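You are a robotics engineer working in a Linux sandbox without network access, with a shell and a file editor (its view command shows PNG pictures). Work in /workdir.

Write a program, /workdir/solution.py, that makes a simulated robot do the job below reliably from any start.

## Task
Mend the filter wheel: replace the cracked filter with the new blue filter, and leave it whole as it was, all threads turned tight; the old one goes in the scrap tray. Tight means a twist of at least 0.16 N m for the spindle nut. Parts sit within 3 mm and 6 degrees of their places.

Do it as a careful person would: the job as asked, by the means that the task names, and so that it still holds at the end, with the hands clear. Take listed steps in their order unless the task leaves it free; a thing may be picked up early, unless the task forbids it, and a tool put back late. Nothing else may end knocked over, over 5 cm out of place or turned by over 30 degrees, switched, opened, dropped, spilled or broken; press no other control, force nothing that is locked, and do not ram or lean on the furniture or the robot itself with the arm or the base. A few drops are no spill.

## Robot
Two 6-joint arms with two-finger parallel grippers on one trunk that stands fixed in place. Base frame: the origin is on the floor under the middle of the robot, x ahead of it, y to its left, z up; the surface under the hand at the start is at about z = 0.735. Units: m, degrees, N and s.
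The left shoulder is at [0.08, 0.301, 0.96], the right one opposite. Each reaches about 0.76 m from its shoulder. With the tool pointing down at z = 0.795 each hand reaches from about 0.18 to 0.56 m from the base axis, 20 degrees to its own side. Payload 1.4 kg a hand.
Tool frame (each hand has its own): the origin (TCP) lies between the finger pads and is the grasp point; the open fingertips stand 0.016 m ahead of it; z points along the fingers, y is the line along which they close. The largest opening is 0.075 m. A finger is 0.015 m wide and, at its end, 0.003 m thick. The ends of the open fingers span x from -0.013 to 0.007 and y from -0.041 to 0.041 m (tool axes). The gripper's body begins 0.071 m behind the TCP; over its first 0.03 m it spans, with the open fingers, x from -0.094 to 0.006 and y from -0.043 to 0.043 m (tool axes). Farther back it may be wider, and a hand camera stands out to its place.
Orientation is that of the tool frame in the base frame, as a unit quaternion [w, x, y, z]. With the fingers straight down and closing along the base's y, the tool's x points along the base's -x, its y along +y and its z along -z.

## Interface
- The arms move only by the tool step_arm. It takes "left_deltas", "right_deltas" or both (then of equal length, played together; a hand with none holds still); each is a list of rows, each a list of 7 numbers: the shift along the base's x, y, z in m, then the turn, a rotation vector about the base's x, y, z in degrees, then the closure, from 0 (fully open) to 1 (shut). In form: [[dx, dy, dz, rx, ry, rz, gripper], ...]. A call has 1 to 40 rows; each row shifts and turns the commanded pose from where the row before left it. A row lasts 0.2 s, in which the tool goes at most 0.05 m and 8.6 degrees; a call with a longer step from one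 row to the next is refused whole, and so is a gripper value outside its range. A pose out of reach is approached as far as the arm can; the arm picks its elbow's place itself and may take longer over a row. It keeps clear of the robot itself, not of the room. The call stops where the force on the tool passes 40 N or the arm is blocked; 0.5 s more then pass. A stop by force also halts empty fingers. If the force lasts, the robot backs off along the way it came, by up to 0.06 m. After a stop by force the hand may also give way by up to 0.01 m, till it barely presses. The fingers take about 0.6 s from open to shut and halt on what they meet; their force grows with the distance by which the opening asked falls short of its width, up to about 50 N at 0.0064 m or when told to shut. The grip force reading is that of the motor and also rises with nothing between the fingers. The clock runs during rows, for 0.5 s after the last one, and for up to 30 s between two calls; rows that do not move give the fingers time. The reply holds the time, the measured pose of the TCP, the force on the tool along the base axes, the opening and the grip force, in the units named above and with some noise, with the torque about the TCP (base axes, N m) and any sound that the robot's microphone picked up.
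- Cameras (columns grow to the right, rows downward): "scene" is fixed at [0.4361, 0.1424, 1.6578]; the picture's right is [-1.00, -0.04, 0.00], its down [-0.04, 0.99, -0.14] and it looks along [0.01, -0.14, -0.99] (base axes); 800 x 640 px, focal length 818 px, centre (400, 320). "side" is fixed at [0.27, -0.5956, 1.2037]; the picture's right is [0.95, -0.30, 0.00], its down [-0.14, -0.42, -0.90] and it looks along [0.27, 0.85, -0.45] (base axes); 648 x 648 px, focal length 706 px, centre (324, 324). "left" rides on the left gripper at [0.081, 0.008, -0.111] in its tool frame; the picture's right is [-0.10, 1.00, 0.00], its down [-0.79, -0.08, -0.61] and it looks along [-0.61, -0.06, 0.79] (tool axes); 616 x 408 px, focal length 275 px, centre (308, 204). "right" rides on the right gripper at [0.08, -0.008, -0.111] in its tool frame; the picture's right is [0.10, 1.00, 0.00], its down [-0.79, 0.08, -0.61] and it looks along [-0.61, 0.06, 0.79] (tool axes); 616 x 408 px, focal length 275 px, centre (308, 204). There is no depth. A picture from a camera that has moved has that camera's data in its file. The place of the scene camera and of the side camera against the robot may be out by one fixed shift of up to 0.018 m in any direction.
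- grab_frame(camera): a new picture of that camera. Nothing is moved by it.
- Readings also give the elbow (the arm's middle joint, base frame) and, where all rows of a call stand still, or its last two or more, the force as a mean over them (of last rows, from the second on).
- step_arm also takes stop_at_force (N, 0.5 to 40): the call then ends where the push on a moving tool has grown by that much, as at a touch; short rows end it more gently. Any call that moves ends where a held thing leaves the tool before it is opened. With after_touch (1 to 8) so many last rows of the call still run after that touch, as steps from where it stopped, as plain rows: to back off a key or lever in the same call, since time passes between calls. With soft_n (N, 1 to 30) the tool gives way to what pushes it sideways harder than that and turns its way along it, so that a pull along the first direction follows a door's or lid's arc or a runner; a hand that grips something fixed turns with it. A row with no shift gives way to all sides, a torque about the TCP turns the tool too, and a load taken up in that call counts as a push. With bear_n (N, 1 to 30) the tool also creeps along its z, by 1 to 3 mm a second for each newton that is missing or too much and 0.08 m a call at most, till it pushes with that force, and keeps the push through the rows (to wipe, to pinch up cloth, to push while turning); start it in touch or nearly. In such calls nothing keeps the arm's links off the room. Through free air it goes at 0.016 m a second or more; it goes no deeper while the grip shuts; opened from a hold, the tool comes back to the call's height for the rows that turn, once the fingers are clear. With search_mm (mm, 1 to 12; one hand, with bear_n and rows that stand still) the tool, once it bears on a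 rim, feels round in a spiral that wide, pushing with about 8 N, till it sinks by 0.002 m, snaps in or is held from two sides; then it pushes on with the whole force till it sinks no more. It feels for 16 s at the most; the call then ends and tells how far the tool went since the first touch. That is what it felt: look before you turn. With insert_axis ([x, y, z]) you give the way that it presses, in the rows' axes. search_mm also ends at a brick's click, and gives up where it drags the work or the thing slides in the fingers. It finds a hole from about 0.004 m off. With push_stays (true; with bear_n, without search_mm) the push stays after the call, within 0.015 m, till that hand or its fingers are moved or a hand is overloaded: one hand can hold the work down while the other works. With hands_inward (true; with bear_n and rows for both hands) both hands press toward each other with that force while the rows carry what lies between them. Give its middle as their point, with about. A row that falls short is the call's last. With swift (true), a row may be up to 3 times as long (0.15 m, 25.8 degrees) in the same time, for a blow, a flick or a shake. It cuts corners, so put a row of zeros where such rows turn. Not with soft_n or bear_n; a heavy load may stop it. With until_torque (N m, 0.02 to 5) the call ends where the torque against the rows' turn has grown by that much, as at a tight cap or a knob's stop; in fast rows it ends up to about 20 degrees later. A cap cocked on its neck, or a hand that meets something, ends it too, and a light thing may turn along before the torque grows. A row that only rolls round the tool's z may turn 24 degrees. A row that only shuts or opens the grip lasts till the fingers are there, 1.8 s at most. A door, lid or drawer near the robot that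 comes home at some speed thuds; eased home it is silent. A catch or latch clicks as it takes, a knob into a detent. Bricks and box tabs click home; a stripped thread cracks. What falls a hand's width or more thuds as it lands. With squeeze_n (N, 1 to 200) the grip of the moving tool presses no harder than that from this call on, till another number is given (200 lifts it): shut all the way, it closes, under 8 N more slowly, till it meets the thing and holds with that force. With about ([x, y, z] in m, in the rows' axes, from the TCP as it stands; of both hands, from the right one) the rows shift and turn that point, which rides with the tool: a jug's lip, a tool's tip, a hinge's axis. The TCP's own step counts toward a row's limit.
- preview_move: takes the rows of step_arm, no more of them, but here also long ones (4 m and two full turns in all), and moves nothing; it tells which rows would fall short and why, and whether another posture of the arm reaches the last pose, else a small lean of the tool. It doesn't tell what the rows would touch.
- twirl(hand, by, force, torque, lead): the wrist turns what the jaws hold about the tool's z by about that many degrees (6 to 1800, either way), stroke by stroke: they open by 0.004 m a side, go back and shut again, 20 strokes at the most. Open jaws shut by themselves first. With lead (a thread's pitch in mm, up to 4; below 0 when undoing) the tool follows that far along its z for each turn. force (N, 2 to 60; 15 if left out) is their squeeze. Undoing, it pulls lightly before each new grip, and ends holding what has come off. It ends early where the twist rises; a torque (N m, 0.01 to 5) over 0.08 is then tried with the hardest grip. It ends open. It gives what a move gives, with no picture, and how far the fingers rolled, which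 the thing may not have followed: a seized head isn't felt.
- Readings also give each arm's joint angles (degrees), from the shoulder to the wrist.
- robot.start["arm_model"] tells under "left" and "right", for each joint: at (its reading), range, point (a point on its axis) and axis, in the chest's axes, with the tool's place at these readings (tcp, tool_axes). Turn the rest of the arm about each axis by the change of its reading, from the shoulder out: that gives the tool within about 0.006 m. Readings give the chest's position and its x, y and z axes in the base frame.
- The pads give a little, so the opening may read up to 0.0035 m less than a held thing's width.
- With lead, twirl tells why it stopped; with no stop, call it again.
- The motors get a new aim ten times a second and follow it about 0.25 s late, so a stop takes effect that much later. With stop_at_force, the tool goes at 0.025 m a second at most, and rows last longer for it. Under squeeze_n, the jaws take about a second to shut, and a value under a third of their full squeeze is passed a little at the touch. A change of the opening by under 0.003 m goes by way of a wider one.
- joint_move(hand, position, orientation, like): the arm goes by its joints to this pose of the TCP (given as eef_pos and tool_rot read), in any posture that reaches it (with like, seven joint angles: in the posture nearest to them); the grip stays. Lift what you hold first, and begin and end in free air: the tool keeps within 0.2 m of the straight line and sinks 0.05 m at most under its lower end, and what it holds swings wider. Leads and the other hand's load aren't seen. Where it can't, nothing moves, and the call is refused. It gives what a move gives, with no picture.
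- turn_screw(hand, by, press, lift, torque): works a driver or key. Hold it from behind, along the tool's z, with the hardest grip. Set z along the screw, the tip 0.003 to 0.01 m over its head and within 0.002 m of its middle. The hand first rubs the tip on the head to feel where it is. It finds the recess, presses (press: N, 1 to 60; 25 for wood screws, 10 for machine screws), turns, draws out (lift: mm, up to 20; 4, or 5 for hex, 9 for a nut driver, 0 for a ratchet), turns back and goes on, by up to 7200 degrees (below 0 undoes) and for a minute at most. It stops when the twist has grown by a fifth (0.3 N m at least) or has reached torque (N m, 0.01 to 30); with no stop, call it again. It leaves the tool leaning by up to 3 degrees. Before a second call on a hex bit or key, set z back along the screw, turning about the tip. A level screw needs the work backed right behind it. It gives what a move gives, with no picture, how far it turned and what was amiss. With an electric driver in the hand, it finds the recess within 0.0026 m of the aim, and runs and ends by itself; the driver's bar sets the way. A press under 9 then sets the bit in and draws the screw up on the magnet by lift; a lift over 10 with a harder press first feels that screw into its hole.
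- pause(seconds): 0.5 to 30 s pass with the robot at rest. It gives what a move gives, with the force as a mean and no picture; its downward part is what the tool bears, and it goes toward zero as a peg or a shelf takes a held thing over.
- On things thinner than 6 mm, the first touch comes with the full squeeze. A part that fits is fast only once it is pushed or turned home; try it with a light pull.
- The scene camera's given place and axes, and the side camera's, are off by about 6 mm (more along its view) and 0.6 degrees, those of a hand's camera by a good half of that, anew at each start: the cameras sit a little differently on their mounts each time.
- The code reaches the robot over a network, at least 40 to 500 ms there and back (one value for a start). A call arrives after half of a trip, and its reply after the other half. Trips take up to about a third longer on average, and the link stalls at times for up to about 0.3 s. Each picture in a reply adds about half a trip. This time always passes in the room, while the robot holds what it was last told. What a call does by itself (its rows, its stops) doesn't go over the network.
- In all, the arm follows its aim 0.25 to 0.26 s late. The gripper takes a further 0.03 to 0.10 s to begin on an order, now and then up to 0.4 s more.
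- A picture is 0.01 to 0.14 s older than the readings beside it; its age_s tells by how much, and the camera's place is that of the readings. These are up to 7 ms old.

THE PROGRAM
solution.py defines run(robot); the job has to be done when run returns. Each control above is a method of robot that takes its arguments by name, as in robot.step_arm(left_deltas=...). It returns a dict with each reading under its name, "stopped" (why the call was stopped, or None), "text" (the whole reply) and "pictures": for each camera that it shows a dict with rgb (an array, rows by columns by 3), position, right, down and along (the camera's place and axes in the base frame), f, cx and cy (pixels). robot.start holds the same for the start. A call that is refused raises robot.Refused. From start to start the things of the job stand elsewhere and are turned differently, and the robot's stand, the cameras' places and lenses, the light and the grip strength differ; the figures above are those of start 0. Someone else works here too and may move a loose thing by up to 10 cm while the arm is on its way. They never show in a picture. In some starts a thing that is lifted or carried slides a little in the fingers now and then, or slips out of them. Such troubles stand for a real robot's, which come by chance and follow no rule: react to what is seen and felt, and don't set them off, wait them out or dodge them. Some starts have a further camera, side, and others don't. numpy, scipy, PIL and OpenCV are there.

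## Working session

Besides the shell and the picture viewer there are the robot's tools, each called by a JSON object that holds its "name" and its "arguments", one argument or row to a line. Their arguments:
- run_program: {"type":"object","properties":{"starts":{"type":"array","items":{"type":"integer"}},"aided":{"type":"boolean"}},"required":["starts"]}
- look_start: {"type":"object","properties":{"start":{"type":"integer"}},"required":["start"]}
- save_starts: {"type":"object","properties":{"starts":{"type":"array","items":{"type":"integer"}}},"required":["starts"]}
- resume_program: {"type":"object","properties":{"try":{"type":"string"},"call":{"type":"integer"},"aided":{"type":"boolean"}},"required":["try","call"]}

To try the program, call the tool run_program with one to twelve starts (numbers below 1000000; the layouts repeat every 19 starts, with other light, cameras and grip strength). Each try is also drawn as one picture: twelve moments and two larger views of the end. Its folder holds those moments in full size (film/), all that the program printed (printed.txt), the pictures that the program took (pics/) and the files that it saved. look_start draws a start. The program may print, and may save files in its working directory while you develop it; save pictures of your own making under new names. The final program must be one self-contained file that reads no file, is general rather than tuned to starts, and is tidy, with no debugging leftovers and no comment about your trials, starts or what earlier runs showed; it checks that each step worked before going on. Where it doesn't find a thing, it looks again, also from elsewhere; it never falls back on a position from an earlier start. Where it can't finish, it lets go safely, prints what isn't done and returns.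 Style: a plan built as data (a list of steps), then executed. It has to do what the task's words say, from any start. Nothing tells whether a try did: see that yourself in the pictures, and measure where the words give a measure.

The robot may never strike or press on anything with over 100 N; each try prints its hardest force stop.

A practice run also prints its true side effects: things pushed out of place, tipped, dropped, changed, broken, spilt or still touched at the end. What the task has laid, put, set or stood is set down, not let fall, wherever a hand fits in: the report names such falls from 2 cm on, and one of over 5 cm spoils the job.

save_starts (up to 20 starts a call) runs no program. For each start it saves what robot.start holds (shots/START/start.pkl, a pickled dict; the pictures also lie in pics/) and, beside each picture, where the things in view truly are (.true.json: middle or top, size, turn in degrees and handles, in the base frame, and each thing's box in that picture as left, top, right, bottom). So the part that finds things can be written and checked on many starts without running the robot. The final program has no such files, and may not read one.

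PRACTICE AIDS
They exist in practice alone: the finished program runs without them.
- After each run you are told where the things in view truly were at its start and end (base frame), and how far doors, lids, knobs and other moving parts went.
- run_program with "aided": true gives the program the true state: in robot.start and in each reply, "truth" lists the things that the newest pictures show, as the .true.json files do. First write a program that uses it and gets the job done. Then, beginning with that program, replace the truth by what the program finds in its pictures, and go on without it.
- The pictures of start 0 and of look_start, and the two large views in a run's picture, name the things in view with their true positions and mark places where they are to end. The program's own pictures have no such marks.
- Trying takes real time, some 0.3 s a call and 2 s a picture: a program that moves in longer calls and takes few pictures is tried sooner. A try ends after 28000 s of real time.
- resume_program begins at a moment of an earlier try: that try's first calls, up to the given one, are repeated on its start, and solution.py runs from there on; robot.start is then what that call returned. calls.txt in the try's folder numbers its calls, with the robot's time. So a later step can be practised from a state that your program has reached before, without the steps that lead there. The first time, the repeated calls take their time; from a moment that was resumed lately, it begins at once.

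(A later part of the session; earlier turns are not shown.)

```bash
cd /workdir; wc -l src/*.py; cat src/h_job.py
```

```text
   100 src/a_geom.py
   349 src/b_vision.py
    88 src/c_kin.py
    65 src/d_shapes.py
   124 src/dev.py
   225 src/e_things.py
    13 src/exp.py
   149 src/f_arm.py
   248 src/g_scene.py
   704 src/h_job.py
  2065 total


# ---------------------------------------------------------------- handling

LEANS = (10, 13, 16, 19, 22, 25, 29, 33, 37, 41, 45, 48, 51)
STEEPEST_AT_SEAT = 25
YAWS = np.arange(-80, 81, 10)
HOVER = 0.055
LAY_BY, HANDOVER, TURNING_SPOT = (0.36, 0.36), (0.38, -0.02), (0.34, 0.28)
TURNING_LEANS = (-30, 48)
RAKING_GRIP, RAKING_LEAN, RAKING_REACH = 48, 68, 0.76
SWEEPS = (0.07, 0.095, 0.12, 0.135)
NEAR_LOOKOUTS = [("left", (0.27, 0.32, 0.98), 10, 0), ("left", (0.29, 0.08, 0.98), -45, 0)]
LOOKOUTS = [("left", (0.38, 0.08, 1.0), -35, 27), ("left", (0.33, 0.26, 1.0), -10, 24), *NEAR_LOOKOUTS,
            ("left", (0.46, 0.2, 1.0), -15, 30), ("left", (0.36, 0.44, 1.0), 15, 22),
            ("right", (0.4, -0.2, 0.98), 15, 27), ("right", (0.3, -0.2, 0.98), 15, 5),
            ("right", (0.33, -0.4, 0.98), -10, 10)]
NUDGES = ((0, 0), (0, 0), (1.3 * MM, 0.7), (-1.3 * MM, -0.7))
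SEATED, OVER_RINGS = 2.9 * MM, 8 * MM
LIKELY, CERTAIN = 0.5, 0.6


def height_over(part, berth):
    return part.place[2, 3] - berth.place[2, 3]


def sits(part, seat):
    """Whether a part is down on its seat; a cover that slopes has a tipped ring under it."""
    return (part.base is seat.base and height_over(part, seat) < SEATED
            and not (part.wide and tilt_of(part.place) > 0.9))


def reluctance(part):
    """The cost of turning a part on its way; one that is not round had best keep its heading."""
    return 3 if part.period else 0.5


class Handler:
    """Finding, picking and placing with either arm."""

    def __init__(self, robot):
        self.scene = Scene()
        self.arms = {side: Arm(robot, side) for side in ("left", "right")}
        self.cameras = [FixedCamera(robot, name) for name in ("scene", "side")
                        if name in robot.start["pictures"]]
        self.tried = []

    # ---- getting about

    def travel(self, arm, goal):
        """Up, across and down to a pose, no higher than it takes to pass over everything."""
        start, points = arm.place, hand_points(arm.opening)
        if arm.load:
            points = np.vstack([points, carry(arm.load.at.local, rim(arm.load.radius, 0, spacing=4)[0])])
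        obstacles = self.scene.obstacles(arm.load) if not self.scene.module.lost else ()
        count = 2 + int(max(apart(start, goal) / 0.015, angle_between(start, goal) / 10))
        low = min(start[2, 3], goal[2, 3])
        for height in np.arange(low, low + 0.2, 0.01):
            ends = [arm.within_reach(raised(end, height - end[2, 3])) if height > end[2, 3] + 0.002 else end
                    for end in (start, goal)]
            if all(gaps(carry(tool, points), drums).min(initial=1) > 0.012
                   for tool in between(*ends, count) for drums in obstacles):
                break
        if ends[0] is not start:
            arm.move(ends[0], 0.02)
            if arm.place[2, 3] < height - 0.008:
                raise Mishap(f"the {arm.side} hand does not get high enough to pass")
        arm.move(ends[1])
        if ends[1] is not goal:
            arm.move(goal, 0.015)

    def go_home(self, *arms):
        for arm in arms or self.arms.values():
            if norm(arm.place[:3, 3] - arm.home[:3, 3]) > 0.04:
                self.travel(arm, arm.home)

    def engage(self, side, study=True):
        """The arm of this side, ready for work, with the other one out of its way."""
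        arm = self.arms[side]
        self.go_home(*(other for other in self.arms.values() if other is not arm))
        for yaw in (0, 25, -25):
            if arm.mount is None:
                arm.move(arm.home @ spun(yaw))
                arm.find_camera()
        if arm.mount is None:
            raise Mishap(f"the {side} camera does not show the fingers clearly")
        if study and not arm.aligned and not self.scene.module.lost:
            self.study_module(arm)
        return arm

    def vantages(self, arm, spot, height, asides):
        """Poses from which the hand's camera looks down on a spot: one for each side that allows it."""
        points, drums = hand_points(FULL_OPENING), np.vstack(self.scene.obstacles())
        for aside in asides:
            yaw = heading(spot - ARM_FOOT[arm.side]) + aside
            for up, lean in product(height + np.arange(3) * 0.03, (*range(12, 46, 4), 6, 0)):
                lens = spot + turn(UP * yaw) @ ((0.03 - up) * np.tan(np.radians(lean + 21)), 0, up)
                tool = pose(tool_turn(yaw, lean), lens) @ shift(*-LENS)
                if (arm.slack(tool) > 8 and abs(yaw) < 90 and trunk_gap(tool) > 0
                        and gaps(carry(tool, points), drums).min(initial=1) > 0.015):
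                    yield tool
                    break

    def study_module(self, arm):
        """Look at the module from several sides, which calibrates the arm."""
        views = []
        for tool in self.vantages(arm, self.scene.module.place[:3, 3], 0.27, (0, 35, -35, 15, -15)):
            self.travel(arm, tool)
            view = self.scene.observe(arm)
            if view.sure:
                self.scene.map_table(view)
                views.append(view)
            if len(views) == 3:
                break
        if len(views) < 2:
            raise Mishap(f"the {arm.side} camera does not find the module")
        return views

    def look_from(self, side, at, yaw, lean):
        arm = self.engage(side)
        arm.jaws(FULL_OPENING)
        self.travel(arm, pose(tool_turn(yaw, lean), at))
        return self.scene.observe(arm)

    def pictures(self):
        """Pictures of the table, from one place after another."""
        self.go_home()
        for camera in self.cameras:
            yield self.scene.observe(camera)
        for lookout in LOOKOUTS:
            yield self.look_from(*lookout)

    def find(self, *things):
        """Look around until none of these things is lost."""
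        for thing in things:
            if thing.fallen:
                self.rescue(thing)
        pictures = self.pictures()
        while missing := [thing for thing in things if thing.lost]:
            view = next(pictures, None)
            if view is None:
                missing[0].fallen = bool(missing[0].grip)
                raise Mishap(f"the {missing[0].name} is nowhere to be seen")
            if not self.scene.module.lost:
                self.scene.map_table(view)
                for thing in missing:
                    if thing.lost:
                        self.scene.locate(view, thing)

    def check(self, arm, thing, just_seen=False):
        """Look at a thing from where the hand is, and bring its place up to date."""
        locate = self.scene.keep_sight if just_seen else self.scene.locate
        for _ in range(2):
            if locate(self.scene.observe(arm), thing):
                return
        thing.lost = True
        raise Mishap(f"the {thing.name} is not where it was")

    # ---- choosing

    def spots(self, part, wish):
        """Free places on the table that the left hand reaches with ease, the handiest first."""
        reach = norm(BENCH[:, :2] - ARM_FOOT["left"][:2], axis=1)
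        spare = self.scene.room(part) - part.radius * MM
        cost = norm(BENCH[:, :2] - wish, axis=1) + 5 * np.maximum(0.05 - spare, 0)
        cost[(spare < 0.025) | (reach < 0.24) | (reach > 0.47) | (BENCH[:, 0] < 0.3)] = np.inf
        while np.isfinite(cost.min()):
            spot = BENCH[cost.argmin()]
            yield Berth(None, levelled(pose(part.place[:3, :3], spot), TABLE))
            cost[norm(BENCH - spot, axis=1) < 0.04] = np.inf

    def choose(self, part, source, berth):
        """The cost and the (side, yaw, lean) of the best grip that takes a part from a place to a berth."""
        obstacles, best, least = self.scene.obstacles(part), None, np.inf
        ends = [(end.place, end.base is self.scene.module) for end in (source, berth)]
        seated = any(on_module for _, on_module in ends)
        turning = reluctance(part) * (YAWS[:, None] != YAWS)
        for side, arm in self.arms.items():
            for lean in LEANS:
                basic = lean / 8 + (1.5 if side == "right" else 0)
                if basic > least or seated and (lean > STEEPEST_AT_SEAT or side == "right"):
                    break
                take, give = ([awkwardness(arm, grasp(part, place, yaw, lean), part, obstacles,
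                                           HOVER + on_module * part.lead_in * MM) for yaw in YAWS]
                              for place, on_module in ends)
                take += np.array([self.tried.count((part, side, yaw, lean)) for yaw in YAWS])
                cost = basic + np.add.outer(take, give) + turning
                if cost.min() < least:
                    least, best = cost.min(), (side, YAWS[cost.min(1).argmin()], lean)
        return least, best

    def best_turn(self, arm, part, berths):
        """Of these berths the one that suits the hand, turned as little against the part as it can be."""
        obstacles, held, options = self.scene.obstacles(part), inv(part.at.local), []
        for berth in berths:
            step = part.period if part.period and berth.keyed else 10
            change = heading(part.place[:3, 0]) - heading(berth.place[:3, 0])
            first = step * np.round(change / step) if part.period else change
            for more in np.arange(0, 360, step):
                option = Berth(berth.base, berth.local @ spun(first + more))
                cost = awkwardness(arm, option.place @ held, part, obstacles, 0.03)
                options.append((cost + reluctance(part) * (more > 0), option))
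        cost, best = min(options, key=lambda pair: pair[0], default=(np.inf, None))
        if cost > TOLERABLE * (10 if best and best.base is None else 1):
            raise Mishap(f"the {part.name} cannot be put there as it is held")
        return best

    # ---- picking

    def aim(self, arm, part, yaw, lean, leeway, just_seen):
        """The pose that grips a part, by a new picture; it must not have moved by more than the leeway."""
        expected = part.place
        self.check(arm, part, just_seen)
        if apart(part.place, expected) > leeway or part.lying and angle_between(part.place, expected) > 15:
            raise Mishap(f"the {part.name} has moved")
        return grasp(part, part.place, yaw, lean)

    def close_in(self, arm, part, yaw, lean):
        """Bring the open fingers round a part, steering by the hand's camera."""
        arm.jaws(part.grip.opening * MM)
        yaw = yaw_of(grasp(part, part.place, yaw, lean))
        self.travel(arm, arm.within_reach(raised(grasp(part, part.place, yaw, lean), HOVER)))
        for height, leeway in ((0.03, 0.025), (0.018, 0.009), (0.007, 0.006), (0, 0.005)):
            goal = self.aim(arm, part, yaw, lean, leeway, just_seen=height < 0.01)
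            arm.move(raised(goal, height), 0.008 if height > 0.01 else 0.004)
        for enough, hopeless in ((1.3, 8), (1.7, 6.5), (2.2, 4), (3.2, 0)):
            goal = self.aim(arm, part, yaw, lean, 0.008, just_seen=True)
            error = norm(goal[:3, 3] - arm.place[:3, 3]) / MM
            if error < enough:
                return
            if error > hopeless:
                break
            arm.move(between(arm.place, goal, 3)[1], 0.004)
        raise Mishap(f"the fingers do not get round the {part.name}")

    def shut_on(self, arm, part, squeeze=None):
        arm.jaws(0, squeeze_n=squeeze or part.grip.squeeze)
        if abs(arm.opening / MM - part.grip.width) > 3:
            arm.jaws(part.grip.opening * MM)
            raise Mishap(f"the fingers did not close on the {part.name}")

    def take_hold(self, arm, part):
        """Note how the part sits in the shut fingers."""
        view = self.scene.observe(arm)
        fit = track(view, part.shape, part.place, JUST_GRIPPED, self.scene.screens(part), yaw=yaw_of(arm.place))
        part.put_at(fit.place if fit.share > 0.4 else part.place, arm)
        arm.load = part

    def pick(self, part, side, yaw, lean):
        arm = self.engage(side)
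        guided = part.lead_in * MM if part.base is self.scene.module else 0
        self.tried.append((part, side, yaw, lean))
        self.close_in(arm, part, yaw, lean)
        self.shut_on(arm, part)
        self.take_hold(arm, part)
        arm.follow([arm.place] + between(arm.place, raised(arm.place, guided + 0.02), 5 + int(guided / 0.004)))
        return arm

    def mind_grip(self, arm, part, view, may_have_slid=True):
        """Bring a held part's place in the fingers up to date; tells whether the picture shows it."""
        def merit(trial):
            moved = norm(trial.place[:3, 3] - part.place[:3, 3]) / SLID[3]
            return trial.share - 0.015 * (moved ** 2 + (angle_between(trial.place, part.place) / SLID[1]) ** 2)

        screens, yaw = self.scene.screens(part), yaw_of(arm.place)
        fit = track(view, part.shape, part.place, STEADY, screens, (3, 2, 2), yaw=yaw)
        if fit.share < 0.75 and may_have_slid:
            starts = [arm.place @ pose(turn((0, pitch, 0))) @ part.at.local for pitch in (0, -6, 6, -12, 12)]
            spins = range(-15, 16, 3) if part.period else (0,)
            slid = max((track(view, part.shape, part.place, SLID, screens, (4, 3, 2, 2), place, yaw)
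                        for start in starts for place in comb(view, part.shape, start, 8 * MM, spins, screens)[:1]),
                       key=merit, default=fit)
            fit = slid if merit(slid) > fit.share + 0.12 else fit
        if fit.share > 0.45:
            part.put_at(fit.place, arm)
        return fit.share > 0.45

    # ---- placing

    def over(self, part, berth, height):
        """The tool pose that has the held part this high over a berth."""
        return raised(berth.place, height) @ inv(part.at.local)

    def let_go(self, arm, part, berth):
        arm.load = None
        arm.jaws(part.grip.opening * MM)
        part.put_at(berth.place, berth.base)
        arm.move(raised(arm.place, 0.035), 0.007)

    def set_down(self, arm, part, berth):
        """Stand the held part on the table or in the tray."""
        self.travel(arm, self.over(part, berth, 0.045))
        self.mind_grip(arm, part, self.scene.observe(arm))
        if berth.base is self.scene.tray:
            expected = berth.place
            self.check(arm, berth.base)
            if apart(berth.place, expected) > 0.02:
                raise Mishap("the scrap tray has moved")
            berth = Berth(berth.base, inv(berth.base.place) @ pose(expected[:3, :3], berth.place[:3, 3]))
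        arm.move(self.over(part, berth, 0.028), 0.008)
        for _ in range(5):
            before = height_over(part, berth)
            if arm.feel(-0.02 - before, 2.3 * MM, 4.5 * MM if 4 * MM < before < 0.024 else 2.2 * MM):
< truncated lines 316-401 >
...   for route in self.routes(part, berths):
                least, stop, grip = min((least, stop, grip), route, key=lambda option: option[0])
                if least < CLASH:
                    break
            if stop is None:
                self.rake(part)
                continue
            self.transfer(part, [stop], grip)
            if any(stop is berth for berth in berths):
                return
        raise Mishap(f"no grip takes the {part.name} to its place")

    # ---- parts out of reach

    def sweeps(self, arm, cover, part):
        """Ways to sweep a part nearer with the cover held on edge: the hand's path, and where the part ends."""
        edge = carry(cover.at.local, rim(cover.radius, 4, spacing=4)[0])
        points, obstacles = np.vstack([hand_points(arm.opening), edge]), self.scene.obstacles(part)
        out = unit((part.place[:3, 3] - ARM_FOOT[arm.side]) * (1, 1, 0))
        for roll in (90, -90):
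            hand = pose(tool_turn(heading(out), RAKING_LEAN)) @ spun(roll)
            way = unit((hand @ cover.at.local)[:3, 2] * (1, 1, 0))
            along, aside = unit(out - way * (out @ way)), unit(way - out * (out @ way))
            blade = min(carry(hand, edge), key=lambda point: point[2])
            beside = part.place[:3, 3] - blade - way * part.radius * MM - 0.022 * aside + 4 * MM * UP
            starts = [pose(at=beside - along * short * MM) @ hand for short in range(25)]
            for start, length in product([tool for tool in starts if arm.slack(tool) > 5][:1], SWEEPS):
                path = between(start, pose(at=0.03 * aside) @ start, 8)
                path = [start] + path + between(path[-1], pose(at=length * way) @ path[-1], 24)
                if all(gaps(carry(tool, points), drums).min(initial=1) > least
                       for tool in path[::4] for drums, least in zip(obstacles, (0.008, -0.002))):
                    yield path, Berth(None, pose(at=length * way) @ part.place)

    def rake(self, part):
        """Draw a part that no grip reaches towards the left arm, with the wheel cover."""
        cover, arm = self.scene.things["wheel cover"], self.arms["left"]
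        if part is cover or part.base or cover.base or apart(part.place, pose(at=ARM_FOOT["left"])) > RAKING_REACH:
            raise Mishap(f"the {part.name} is out of reach")
        self.find(cover)
        obstacles, rest = self.scene.obstacles(cover), cover.at
        yaw = min(YAWS, key=lambda yaw: awkwardness(arm, grasp(cover, rest.place, yaw, RAKING_GRIP), cover,
                                                    obstacles, HOVER))
        self.pick(cover, "left", yaw, RAKING_GRIP)
        path, end = min(self.sweeps(arm, cover, part), default=(None, None),
                        key=lambda sweep: self.choose(part, sweep[1], sweep[1])[0])
        if path is None:
            raise Mishap(f"there is no room to rake the {part.name} in")
        self.travel(arm, raised(path[0], 0.03))
        arm.move(raised(path[0], 0.014), 0.004)
        if arm.feel(-0.03, limit=3 * MM):
            raise Mishap("the wheel cover met no table")
        arm.follow([raised(path[0], -4 * MM)] + path + path[-2:-7:-1])
        part.put_at(end.place)
        self.set_down(arm, cover, self.best_turn(arm, cover, [rest]))
        part.lost = True
        self.find(part)

    # ---- fallen parts

    def suspects(self, part):
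        """Spots, with a span, where a fallen part may be: new marks on the table, the module, the tray."""
        scene = self.scene
        for index, view in enumerate(self.pictures(), 1):
            if scene.locate_seated(view, part) if part.at else False:
                return
            yield from ((spot, 0.02) for spot in likely_spots(view, part, 8) if scene.is_new(spot, part))
            if index == len(self.cameras):
                quarters = carry(scene.module.place, [(0.043 * x, 0.043 * y, 0.04) for x, y in CORNERS])
                yield from ((spot, 0.05) for spot in (*quarters, scene.tray.place[:3, 3]))

    def examine(self, part, spot, span=0.01, least=LIKELY):
        """Look for a fallen part about a spot, closely and from two sides; returns the merit of the find."""
        for side, arm in self.arms.items():
            tools, views = list(islice(self.vantages(arm, spot, 0.16, (30, -30, 0, 55, -55)), 2)), []
            for tool in tools if len(tools) == 2 else ():
                self.engage(side).jaws(FULL_OPENING)
                self.travel(arm, tool)
                views.append(self.scene.observe(arm))
            if views:
                return self.scene.identify(views, part, spot, span, least)
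        return 0

    def track_down(self, part):
        """Examine one suspect spot after another till a find is certain; else go back to the likeliest."""
        part.rest_in(part.postures[0])
        visits = []
        for spot, span in self.suspects(part):
            if all(norm(spot - old) > 0.02 for _, old, _ in visits):
                visits.append((self.examine(part, spot, span, CERTAIN), spot, span))
            if not part.lost:
                return
        if part.lost and visits:
            self.examine(part, *max(visits, key=lambda visit: visit[0])[1:])
        if part.lost:
            raise Mishap(f"the fallen {part.name} is nowhere to be seen")

    def turning_place(self, part):
        """A berth and a yaw at which the left hand can lean both ways; where the part rests, if that will do."""
        arm, obstacles = self.arms["left"], self.scene.obstacles(part)
        options = [(part.at, yaw) for yaw in YAWS if part.place[2, 3] < TABLE + 0.008 and part.base is None]
        options += [(Berth(None, pose(turn(UP * yaw), spot.place[:3, 3]), keyed=True), yaw)
                    for spot in islice(self.spots(part, TURNING_SPOT), 12) for yaw in YAWS]
        costs = [8 * (berth is not part.at) + sum(
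            awkwardness(arm, grasp(part, berth.place, yaw, lean), part, obstacles, HOVER) for lean in TURNING_LEANS)
            for berth, yaw in options]
        if min(costs, default=np.inf) > CLASH:
            raise Mishap(f"there is no room to turn the {part.name} over")
        return options[np.argmin(costs)]

    def tip_over(self, part, yaw, posture):
        """Give a tumbled part a quarter turn, gripped with the hand leaning one way, and set down leaning the other."""
        if not part.lying:
            part.put_at(pose(turn(UP * (yaw + 180)), part.place[:3, 3]))
        foot, yaw = levelled(part.place, TABLE)[:3, 3], yaw_of(grasp(part, part.place, yaw, 0))
        first, second = sorted(TURNING_LEANS, reverse=bool(abs(wrap(heading(part.place[:3, 0]) - yaw)) > 90))
        arm = self.pick(part, "left", yaw, first)
        part.put_at(part.place @ part.posture.rest @ inv(posture.rest), arm)
        part.rest_in(posture)
        self.set_down(arm, part, Berth(None, pose(tool_turn(yaw, second) @ part.at.local[:3, :3], foot)))

    def rescue(self, part):
        """Find a fallen part and stand it upright on the table, unless it has dropped onto its seat."""
        for _ in range(7):
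            if not part.lost:
                self.examine(part, part.place[:3, 3])
            if part.lost:
                self.track_down(part)
            if part.base is self.scene.module or part.upright and part.place[2, 3] < TABLE + 0.008:
                part.fallen = False
                return
            if part.upright:
                self.bring(part, list(islice(self.spots(part, LAY_BY), 3)))
                continue
            berth, yaw = self.turning_place(part)
            if berth is part.at:
                self.tip_over(part, yaw, part.postures[part.postures.index(part.posture) - 1])
            else:
                self.bring(part, [berth])
        raise Mishap(f"the {part.name} does not come to stand upright")


# ---------------------------------------------------------------- the job

STROKES = ((120, 16), (90, 25), (60, 51))      # degrees, and the steepest lean for them
NUT_SQUEEZE = 35
SNUG_TWIST, TIGHT_TWIST, AMPLE_TWIST = 0.14, 0.25, 0.31      # N m as read, with the wrist's friction
ATTEMPTS = 8


class Job(Handler):

    def survey(self, *things):
        scene = self.scene
        self.find(scene.module)
        strength = [[] for _ in SLOTS]
        for view in self.study_module(self.engage("left", study=False)) if scene.slot is None else ():
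            glasses = np.c_[SLOTS, np.full(len(SLOTS), 55)] * MM
            covered = hidden(glasses, carry(inv(scene.module.place), view.eye), [drum(29, 60, 108)])
            for slot in np.flatnonzero(~covered):
                strength[slot].append(glass_colour(view, carry(scene.module.place, glasses[slot])))
        if scene.slot is None:
            strength = [max((value for value in seen if value is not None), default=1) for seen in strength]
            if min(strength) > 0.25:
                raise Mishap("no filter looks cracked")
            scene.assume_whole(int(np.argmin(strength)))
        for lookout in reversed(NEAR_LOOKOUTS):
            scene.map_table(self.look_from(*lookout))
        self.find(*things)

    def stance(self, arm, nut):
        """The middle yaw, the lean and the length of the strokes that the hand can make."""
        for stroke, steepest in STROKES:
            yaw = np.clip(heading(nut.place[:3, 3] - ARM_FOOT[arm.side]), stroke / 2 - 76, 76 - stroke / 2)
            for lean in LEANS[:LEANS.index(steepest) + 1]:
                if all(arm.slack(raised(grasp(nut, nut.place, yaw + aside, lean), height)) > 8
                       for aside in (-stroke / 2, 0, stroke / 2) for height in (0, 0.03)):
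                    return yaw, lean, stroke
        raise Mishap("the nut is out of reach")

    def strokes(self, arm, nut, way):
        """Grip the nut anew for one stroke after another, and yield the stroke's angle;
        `way` is +1 to undo, -1 to do up."""
        yaw, lean, stroke = self.stance(arm, nut)
        yaw -= way * stroke / 2
        self.close_in(arm, nut, yaw, lean)
        for _ in range(int(1.7 * 360 * THREAD / PITCH / stroke)):
            self.shut_on(arm, nut, NUT_SQUEEZE)
            yield way * stroke
            arm.jaws(nut.grip.opening * MM)
            arm.circle(nut.place, yaw - yaw_of(arm.place))
            for _ in range(3):
                self.check(arm, nut)
                goal = grasp(nut, nut.place, yaw, lean)
                error = norm(goal[:3, 3] - arm.place[:3, 3])
                arm.move(goal, 0.004)
                if error < 2 * MM:
                    break

    def unscrew(self, nut):
        self.find(nut)
        if nut.base is not self.scene.module:
            return
        arm = self.engage("left")
        for stroke in self.strokes(arm, nut, 1):
            arm.circle(nut.place, stroke, PITCH)
            if height_over(nut, self.scene.seat_of(nut)) > -2 * MM:
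                foot, start = nut.place, arm.place
                if arm.feel(0.010, limit=3 * MM):
                    nut.put_at(raised(foot, arm.place[2, 3] - start[2, 3]), arm)
                    arm.load = nut
                    return arm.move(raised(arm.place, 0.02), 0.005)
        raise Mishap("the nut does not come off")

    def set_aside(self, part):
        self.find(part)
        if part.base is not None:
            self.bring(part, list(islice(self.spots(part, LAY_BY), 3)))

    def scrap(self, part):
        tray = self.scene.tray
        self.find(tray, part)
        if part.base is not tray:
            self.bring(part, [Berth(tray, shift(z=0.004))])
        if part.base is not tray:
            raise Mishap(f"the {part.name} is not in the tray")

    def fit(self, part):
        self.find(part)
        seat = self.scene.seat_of(part)
        if not sits(part, seat):
            self.bring(part, [seat])
        if not sits(part, seat):
            raise Mishap(f"the {part.name} stands proud of its seat")

    def wring(self, arm, nut):
        """Turn the nut on in small steps with the hardest grip; tells whether it got tight."""
        arm.jaws(0, squeeze_n=60)
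        twists, held = [], 0
        while held < AMPLE_TWIST and len(twists) < 16:
            arm.circle(nut.place, -2.5)
            twists.append(arm.twist)
            held = max(held, sum(twists[-3:]) / 3)
        return held > TIGHT_TWIST

    def tighten(self, nut):
        self.fit(nut)
        arm, snug = self.engage("left"), False
        for stroke in self.strokes(arm, nut, -1):
            low = height_over(nut, self.scene.seat_of(nut)) < 1.3 * MM - THREAD
            if not (snug and low):
                arm.follow([arm.place, raised(arm.place, -1 * MM)])
                arm.circle(nut.place, stroke, PITCH, 4 if low else 7.5, until_torque=SNUG_TWIST)
                snug = bool(arm.stopped) or arm.twist > SNUG_TWIST
            elif snug := self.wring(arm, nut):
                arm.jaws(nut.grip.opening * MM)
                return arm.move(raised(arm.place, 0.04), 0.008)
        raise Mishap("the nut does not get tight")

    def withdraw(self):
        self.go_home()

    def recover(self):
        """After a mishap: hands up, and whatever they hold onto the table."""
        for arm in self.arms.values():
            if arm.place[2, 3] < TABLE + 0.15:
                if not arm.load:
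                    arm.jaws(max(arm.opening + 0.008, 0.034))
                arm.move(raised(arm.place, min(0.07, TABLE + 0.16 - arm.place[2, 3])), 0.005)
            if arm.load:
                self.bring(arm.load, list(islice(self.spots(arm.load, HANDOVER), 4)))

    def perform(self, action, *names):
        """Carry out one step of the plan, with further attempts; tells whether it worked."""
        self.tried.clear()
        for attempt in range(ATTEMPTS):
            try:
                if attempt:
                    self.recover()
                action(self, *(self.scene.things[name] for name in names))
                return True
            except Mishap as mishap:
                print(f"{describe(action, *names)}: {mishap}")
        return False


PLAN = [
    (Job.survey, "scrap tray", "new filter"),
    (Job.unscrew, "spindle nut"),
    (Job.set_aside, "spindle nut"),
    (Job.set_aside, "belt pulley"),
    (Job.set_aside, "wheel cover"),
    (Job.set_aside, "baffle ring"),
    (Job.scrap, "cracked filter"),
    (Job.fit, "new filter"),
    (Job.fit, "baffle ring"),
    (Job.fit, "wheel cover"),
    (Job.fit, "belt pulley"),
    (Job.fit, "spindle nut"),
    (Job.tighten, "spindle nut"),
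    (Job.withdraw,),
]


def describe(action, *names):
    return f"{action.__name__.replace('_', ' ')} {', '.join(names)}".strip()


def run(robot):
    job = Job(robot)
    for index, step in enumerate(PLAN):
        if not job.perform(*step):
            job.perform(Job.recover)
            job.perform(Job.withdraw)
            print("Not done:", "; ".join(describe(*left) for left in PLAN[index:]))
            return
    print("Done.")
```

```bash
cd /workdir; cat src/g_scene.py; cat src/c_kin.py
```

```text
# ---------------------------------------------------------------- what is where

# How far a fit may stray from its guess: three turns (degrees), three shifts (m).
ANY_WAY = (4, 4, 4, 20 * MM, 20 * MM, 20 * MM)
EXPECTED = (0.4, 0.4, 0.4, 3 * MM, 3 * MM, 1.5 * MM)
ON_TABLE = (0.5, 0.5, 5, 10 * MM, 10 * MM, 1 * MM)
FALLEN = (3, 3, 8, 6 * MM, 6 * MM, 3 * MM)
ON_AXIS = (0.7, 0.7, 2, 0.4 * MM, 0.4 * MM, 2 * MM)
JUST_SEEN = (0.5, 0.5, 2, 2 * MM, 2 * MM, 1.5 * MM)
JUST_GRIPPED = (0.3, 0.4, 2, 1.5 * MM, 1.5 * MM, 1 * MM)
STEADY = (0.2, 0.2, 0.5, 0.4 * MM, 0.4 * MM, 0.3 * MM)
SLID = (0.3, 3, 2, 3 * MM, 0.7 * MM, 3 * MM)

CLUTTER_HEIGHT = 0.045
CLASH, TOLERABLE = 100, 250


class Scene:
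    """The things and the bare table, kept up to date from pictures. The module is the landmark
    by which every camera is set right."""

    def __init__(self):
        self.things = make_things()
        self.module, self.tray = self.things["module"], self.things["scrap tray"]
        self.bare, self.viewed = np.zeros((2, len(BENCH)), bool)
        self.slot = None

    def seat_of(self, part):
        spot = SLOTS[self.slot] if part.seat < self.things["wheel cover"].seat else (0, 0)
        return Berth(self.module, shift(*np.multiply((*spot, part.seat), MM)), keyed=True)

    def assume_whole(self, slot):
        self.slot, self.module.body = slot, open_module(slot)
        for part in self.things.values():
            if part.grip and part.name != "new filter":
                part.put_at(self.seat_of(part).place, self.module)
        nut = self.things["spindle nut"]
        nut.put_at(raised(nut.place, -THREAD), self.module)

    def others(self, thing):
        return [other for other in self.things.values() if other is not thing and not other.lost]

    def screens(self, thing):
        """What may hide a thing's edges."""
        return [(other.body, other.place) for other in self.others(thing)]

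    def sight_module(self, view, aligned):
        """Fit the module. Where the camera is known well, its fixed parts alone count."""
        module, screens = self.module, self.screens(self.module)
        expected = aligned and not module.lost
        if expected and (fit := find_near(view, module.body, module.place, EXPECTED, screens)):
            return fit
        shut = self.slot is None or self.things["wheel cover"].base is module
        module.shape = SHUT_MODULE if shut else module.body
        fit = search(view, module, ANY_WAY, () if shut else screens)
        if fit is None:
            return None
        afar = expected and apart(fit.place, module.place) > 0.015
        if module.lost or afar and abs(fit.place[2, 3] - TABLE) < 0.007 and tilt_of(fit.place) < 1.5:
            module.put_at(levelled(fit.place, TABLE))
        elif expected:
            fixed = None if afar else find_near(view, module.body, fit.place, ANY_WAY, screens)
            return fixed or (fit if fit.share > 0.8 else None)
        return fit

    def observe(self, camera):
        """A new picture. If the module shows in it, it sets the camera right (`view.sure`)."""
        view, fit = camera.look(), None
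        if self.module.lost or camera.faces(view, self.module.place):
            fit = self.sight_module(view, camera.aligned)
        if fit:
            camera.align(view, fit, self.module.place)
        view.sure = fit is not None
        return view

    def map_table(self, view):
        self.bare |= view.coverage(view.table, BENCH, 2 * MM) > 0.9
        self.viewed |= view.shows(view.project(BENCH))

    def locate(self, view, thing):
        """Bring a thing's place up to date; tells whether the picture shows it."""
        if not thing.lost:
            return (self.locate_seated if thing.base is self.module else self.locate_loose)(view, thing)
        return bool(thing.grip and thing.at) and self.locate_seated(view, thing) or self.locate_loose(view, thing)

    def keep_sight(self, view, part):
        """As `locate`, for a part that the same camera saw a moment ago from close by."""
        if part.base is not self.module:
            fit = max((track(view, part.shape, part.place, JUST_SEEN, self.screens(part), (4, 3, 2, 2),
                             raised(part.place, height * MM)) for height in (0, -2.5, 2.5)), key=lambda fit: fit.share)
            if fit.share > 0.55:
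                self.settle(part, fit.place)
                return True
        return self.locate(view, part)

    def locate_seated(self, view, part):
        guesses, seat = [part.place], self.seat_of(part).place
        if part.lost:
            upright = pose(levelled(part.place, 0)[:3, :3], seat[:3, 3])
            guesses = [raised(upright, height * MM) for height in (0, -4, 4, part.lead_in)]
        fits = [(track(view, part.shape, guess, ON_AXIS, self.screens(part)), guess) for guess in guesses]
        fit, guess = max(fits, key=lambda pair: pair[0].share)
        clear = fit.share > (0.65 if part.lost else 0.5)
        likely = fit.share > 0.3 and looks_like(view, part, fit.place)
        shows = clear and likely and view.sure if part.lost else clear or likely
        if shows and clear:
            turned, high = fit.place if part.wide else guess, fit.place if view.sure else guess
            part.put_at(pose(turned[:3, :3], (*guess[:2, 3], high[2, 3])), self.module)
        return shows

    def locate_loose(self, view, thing):
        def unclaimed(fit):
            if thing.fallen and apart(fit.place, thing.place) < 0.015:
                return True
            return all(apart(fit.place, other.place) > 0.8 * other.radius * MM for other in self.others(thing)
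                       if not isinstance(other.base, Arm) and self.tray not in (thing, other, thing.base)
                       or other is self.module)

        fit = search(view, thing, ON_TABLE, self.screens(thing), unclaimed)
        if fit:
            place, ray = fit.place, fit.place[:3, 3] - view.eye
            if thing is self.tray or norm(ray) > 0.25 and not thing.fallen:
                place = pose(at=ray * (TABLE - place[2, 3]) / ray[2]) @ place
            self.settle(thing, place)
        return fit is not None

    def settle(self, thing, place):
        binned = thing.grip and not self.tray.lost and in_tray(self.tray.place, place)
        leaning = thing.wide and tilt_of(place) > 5
        thing.put_at(place if leaning else levelled(place, place[2, 3]), self.tray if binned else None)

    def ledges(self, part, spots):
        """The height of what is under each of these spots."""
        drums = self.obstacles(part)[0]
        under = norm(spots[:, None, :2] - drums[:, :2], axis=2) < drums[:, 2]
        on_plate = (abs(carry(inv(self.module.place), spots)[:, :2]) < 0.08).all(1)
        return np.maximum((under * drums[:, 3]).max(1), TABLE + 0.0205 * on_plate)

    def perch(self, part, spot):
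        """The pose in which a part would come to rest over a spot: as low as what is under it allows."""
        if not part.wide:
            return shift(*spot[:2], self.ledges(part, spot[None])[0])
        underside = np.vstack([rim(share * part.radius, 0, spacing=6)[0] for share in (0.4, 0.7, 1)])
        *slope, height = linprog(UP, -(underside + UP), -self.ledges(part, spot + underside), bounds=(None, None)).x
        normal = unit(UP - (*slope, 0))
        return pose(turn(unit(np.cross(UP, normal)) * np.degrees(np.arccos(normal[2]))), (*spot[:2], height))

    def is_new(self, spot, part):
        """Whether nothing was seen on a spot before, and no other thing has been put there."""
        return ((self.bare | ~self.viewed)[norm(BENCH - spot, axis=1) < 0.016].mean() > 0.4
                and all(norm(spot[:2] - other.place[:2, 3]) > other.radius * MM for other in self.others(part)))

    def identify(self, views, part, spot, span, least):
        """Tell a fallen part's posture and place from close pictures of a spot. Returns the merit of
        the best fit; under `least`, the part is lost."""
        line, screens = np.arange(-span, span + MM, 0.02), self.screens(part)
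        perches = np.array([self.perch(part, spot + (x, y, 0)) for x, y in product(line, line)])
        best, found = 0, None
        for posture, guess in (guess for view in views for guess in hunt(view, part, perches, 0.014, screens)):
            fits = [track(view, posture.shape, slide(view, posture.shape, guess, 7 * MM, screens)[1], FALLEN, screens)
                    for view in views]
            place, count = max(fits, key=lambda fit: fit.share).place, sum(fit.count for fit in fits)
            merit = count / (15 + sum(fit.count / max(fit.share, 0.01) for fit in fits))
            if not part.lost and posture is part.posture and (not part.lying or angle_between(guess, part.place) < 45):
                merit += 0.08
            if merit > best and count > 60 and place[2, 3] > self.perch(part, place[:3, 3])[2, 3] - 0.015 and all(
                    tint_share(view, part, fit.place[None, :3, 3])[0] > 0.25 for view, fit in zip(views, fits)):
                best, found = merit, (posture, place, [fit.place for fit in fits])
        part.lost = best < least
        if not part.lost:
            posture, place, places = found
            part.rest_in(posture)
            self.settle(part, place)
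            if part.upright and part.right_way_up and not any(map(part.right_way_up, views, places)):
                part.rest_in(part.postures[-1])
        return best

    def room(self, ignoring=None):
        """For each cell of the table, the distance to the nearest thing or unseen place."""
        bare = np.pad(self.bare.reshape(GRID.shape[1:]).astype(np.uint8), 1)
        room = CELL * cv2.distanceTransform(bare, cv2.DIST_L2, 5)[1:-1, 1:-1].ravel() + 0.015
        for thing in self.others(ignoring):
            if not isinstance(thing.base, Arm):
                outer = (1.3 if thing.period == 180 else 1) * thing.radius * MM
                room = np.minimum(room, norm(BENCH[:, :2] - thing.place[:2, 3], axis=1) - outer)
        return room

    def obstacles(self, ignoring=None):
        """Drums (x, y, radius, top) of the known things, and of whatever else is on the table."""
        known, unknown = [], ~self.bare
        for thing in self.things.values():
            if thing.lost or isinstance(thing.base, Arm):
                continue
            unknown &= norm(BENCH[:, :2] - thing.place[:2, 3], axis=1) > 1.3 * thing.radius * MM + 0.025
            if thing is not ignoring:
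                solids = thing.body.solids
                tops = carry(thing.place, solids[:, [0, 1, 4]])
                known.append(np.c_[tops[:, :2], solids[:, 2], tops[:, 2]])
        rest = BENCH[unknown]
        return np.vstack(known), np.c_[rest[:, :2], np.full(len(rest), 0.003), rest[:, 2] + CLUTTER_HEIGHT]


def in_tray(tray, place):
    return (abs((inv(tray) @ place)[:2, 3]) < (0.05, 0.037)).all()


def gaps(points, drums, within=0.03):
    """How near the points come to each of the drums that are close at all."""
    points = points[points[:, 2] < drums[:, 3].max(initial=0) + within]
    if not len(points):
        return np.zeros(0)
    margin = drums[:, 2:3] + within
    drums = drums[((drums[:, :2] > points[:, :2].min(0) - margin)
                   & (drums[:, :2] < points[:, :2].max(0) + margin)).all(1)]
    level = norm(points[:, None, :2] - drums[:, :2], axis=2) - drums[:, 2]
    return np.maximum(level, points[:, None, 2] - drums[:, 3]).min(0)


def grasp(part, place, yaw, lean):
    """The tool pose that holds a part resting at `place`; one that lies is held across its axis."""
    if part.lying:
        yaw = yaw + wrap(heading(place[:3, 0]) - yaw, 180)
    rot = tool_turn(yaw, lean)
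    if not part.upright:
        return pose(rot, place[:3, 3] + UP * part.posture.waist * MM - rot @ PAD)
    ahead = np.clip((lean - 28) / 5, -4, 2.5)
    tips = turn(UP * yaw) @ (ahead * MM, 0, part.grip.tips * MM)
    return place @ spun(-heading(place[:3, 0])) @ pose(rot, tips - rot @ (FINGER[2] * (1, 0, 1)))


def trunk_gap(tool):
    return carry(tool, [WRIST, LENS])[:, 0].min() - 0.185


def awkwardness(arm, tool, part, obstacles, headroom):
    """What speaks against working at this pose: little reach left, and things close by."""
    slack = min(arm.slack(tool), arm.slack(raised(tool, headroom)) + 3)
    if slack < 0 or abs(yaw_of(tool)) > 90 + 10 * part.lying or trunk_gap(tool) < 0:
        return np.inf
    points = carry(tool, np.vstack([hand_points(gap * MM) for gap in (part.grip.opening, part.grip.width)]))
    known, unknown = (gaps(points, drums) for drums in obstacles)
    clash = max(5 - slack, -0.5 - known.min(initial=1) / MM)
    crowding = (np.clip(1 - np.sort(known)[:6] / 0.012, 0, 1) ** 2).sum()
    crowding += 4 * np.clip(1 - unknown.min(initial=1) / 0.012, 0, 1) + np.clip(1 - trunk_gap(tool) / 0.02, 0, 1)
    aside = abs(wrap(yaw_of(tool) - heading(tool[:3, 3] - ARM_FOOT[arm.side])))
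    return (CLASH + 40 * clash if clash > 0 else 0) + 2 * crowding + max(0, 14 - slack) / 4 + (aside / 70) ** 2
# ---------------------------------------------------------------- reach

ARM_FOOT = {"left": np.array([0.06, 0.3, 0.96]), "right": np.array([0.06, -0.3, 0.96])}
UPPER_ARM, FOREARM, FOREARM_KINK = 0.264, 0.2523, 13.76


def joint_slack(side, tool):
    """Degrees left to the nearest joint limit at this tool pose; negative out of reach.
    A nearly straight elbow counts as a limit, since the readings go astray there."""
    wrist = carry(tool, WRIST) - ARM_FOOT[side]
    out = unit(wrist * (1, 1, 0))
    across = np.cross(UP, out)
    fingers = tool[:3, 2]
    link = unit(fingers - (fingers @ across) * across)
    reach = wrist - 0.074 * link - 0.02 * out
    span = norm(reach)
    if span >= UPPER_ARM + FOREARM:
        return -1000 * (span - UPPER_ARM - FOREARM) - 10
    elbow = np.arccos((span ** 2 - UPPER_ARM ** 2 - FOREARM ** 2) / (2 * UPPER_ARM * FOREARM))
    shoulder = (np.arctan2(reach @ out, reach[2])
                - np.arctan2(FOREARM * np.sin(elbow), UPPER_ARM + FOREARM * np.cos(elbow)))
    pitch = np.degrees(np.arctan2(link @ out, link[2]) - shoulder - elbow) - FOREARM_KINK
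    roll = np.degrees(np.arccos(np.clip(tool[:3, 0] @ np.cross(across, link), -1, 1)))
    return min(88 - abs(wrap(pitch)), 118 - roll, (np.degrees(elbow) - 18) / 2, 161 - np.degrees(elbow))


def joint_lines(side, tool):
    """A point on each joint's axis, and that axis, from the shoulder to the wrist."""
    foot, fingers = ARM_FOOT[side], tool[:3, 2]
    wrist = carry(tool, WRIST)
    out = unit((wrist - foot) * (1, 1, 0))
    across = np.cross(UP, out)
    link = unit(fingers - (fingers @ across) * across)
    shoulder, knuckle = foot + 0.02 * out, wrist - 0.074 * link
    span = min(norm(knuckle - shoulder), UPPER_ARM + FOREARM - 1e-6)
    line = unit(knuckle - shoulder)
    along = (span ** 2 + UPPER_ARM ** 2 - FOREARM ** 2) / (2 * span)
    elbow = shoulder + along * line + np.sqrt(UPPER_ARM ** 2 - along ** 2) * np.cross(line, across)
    return [(foot, UP), (shoulder, across), (elbow, across), (knuckle, across),
            (wrist, np.cross(across, link)), (wrist, fingers)]


class Calibration:
    """Where the tool truly is, given its reading: joint offsets and sag, fitted to
    sightings of the module, plus what the newest sighting left unexplained."""

    NOISE = np.array([0.15] * 3 + [0.7 * MM] * 3)

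    def __init__(self, side):
        self.side = side
        self.sightings = []
        self.weights = np.zeros(self.effects(pose(tool_turn(0, 0), ARM_FOOT[side] + (0.3, 0, 0))).shape[1])
        self.rest = np.zeros(6)

    def effects(self, reading):
        at, mass = reading[:3, 3], carry(reading, (-0.04, 0, -0.12))
        lines = joint_lines(self.side, reading)
        screws = [np.r_[axis, np.radians(np.cross(axis, at - point))] for point, axis in lines]
        sags = [4 * screw * (np.cross(UP, mass - point) @ axis)
                for screw, (point, axis) in zip(screws[1:5], lines[1:5])]
        shifts = [np.r_[0, 0, 0, axis] for axis in np.diag([20, 20, 8]) * MM]
        mount = [np.r_[0, 0, 0, 0.4 * MM * axis] for axis in reading[:3, :3].T]
        return np.array([2.5 * screw for screw in screws] + sags + shifts + mount).T

    def learn(self, reading, truth, doubt):
        """Take in a sighting; `doubt` is its covariance, as turns and shifts of the tool."""
        error = np.r_[turn_of(truth[:3, :3] @ reading[:3, :3].T), truth[:3, 3] - reading[:3, 3]]
        effects, noise = self.effects(reading), np.diag(self.NOISE ** 2)
        scale = inv(np.linalg.cholesky(noise + doubt))
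        self.sightings.append((reading[:3, 3], reading[:3, 2], scale @ effects, scale @ error))
        alike = [sum(norm(at - a) < 0.02 and norm(way - w) < 0.1 for a, w, _, _ in self.sightings)
                 for at, way, _, _ in self.sightings]
        rows = np.vstack([s[2] / np.sqrt(n) for s, n in zip(self.sightings, alike)])
        values = np.concatenate([s[3] / np.sqrt(n) for s, n in zip(self.sightings, alike)])
        self.weights = np.linalg.solve(rows.T @ rows + np.eye(rows.shape[1]), rows.T @ values)
        self.rest = noise @ np.linalg.solve(noise + doubt, error - effects @ self.weights)

    def truth(self, reading):
        error = self.effects(reading) @ self.weights + self.rest
        return pose(turn(error[:3]) @ reading[:3, :3], reading[:3, 3] + error[3:])

    def reading(self, truth):
        reading = truth
        for _ in range(4):
            reading = reading @ inv(self.truth(reading)) @ truth
        return reading
```

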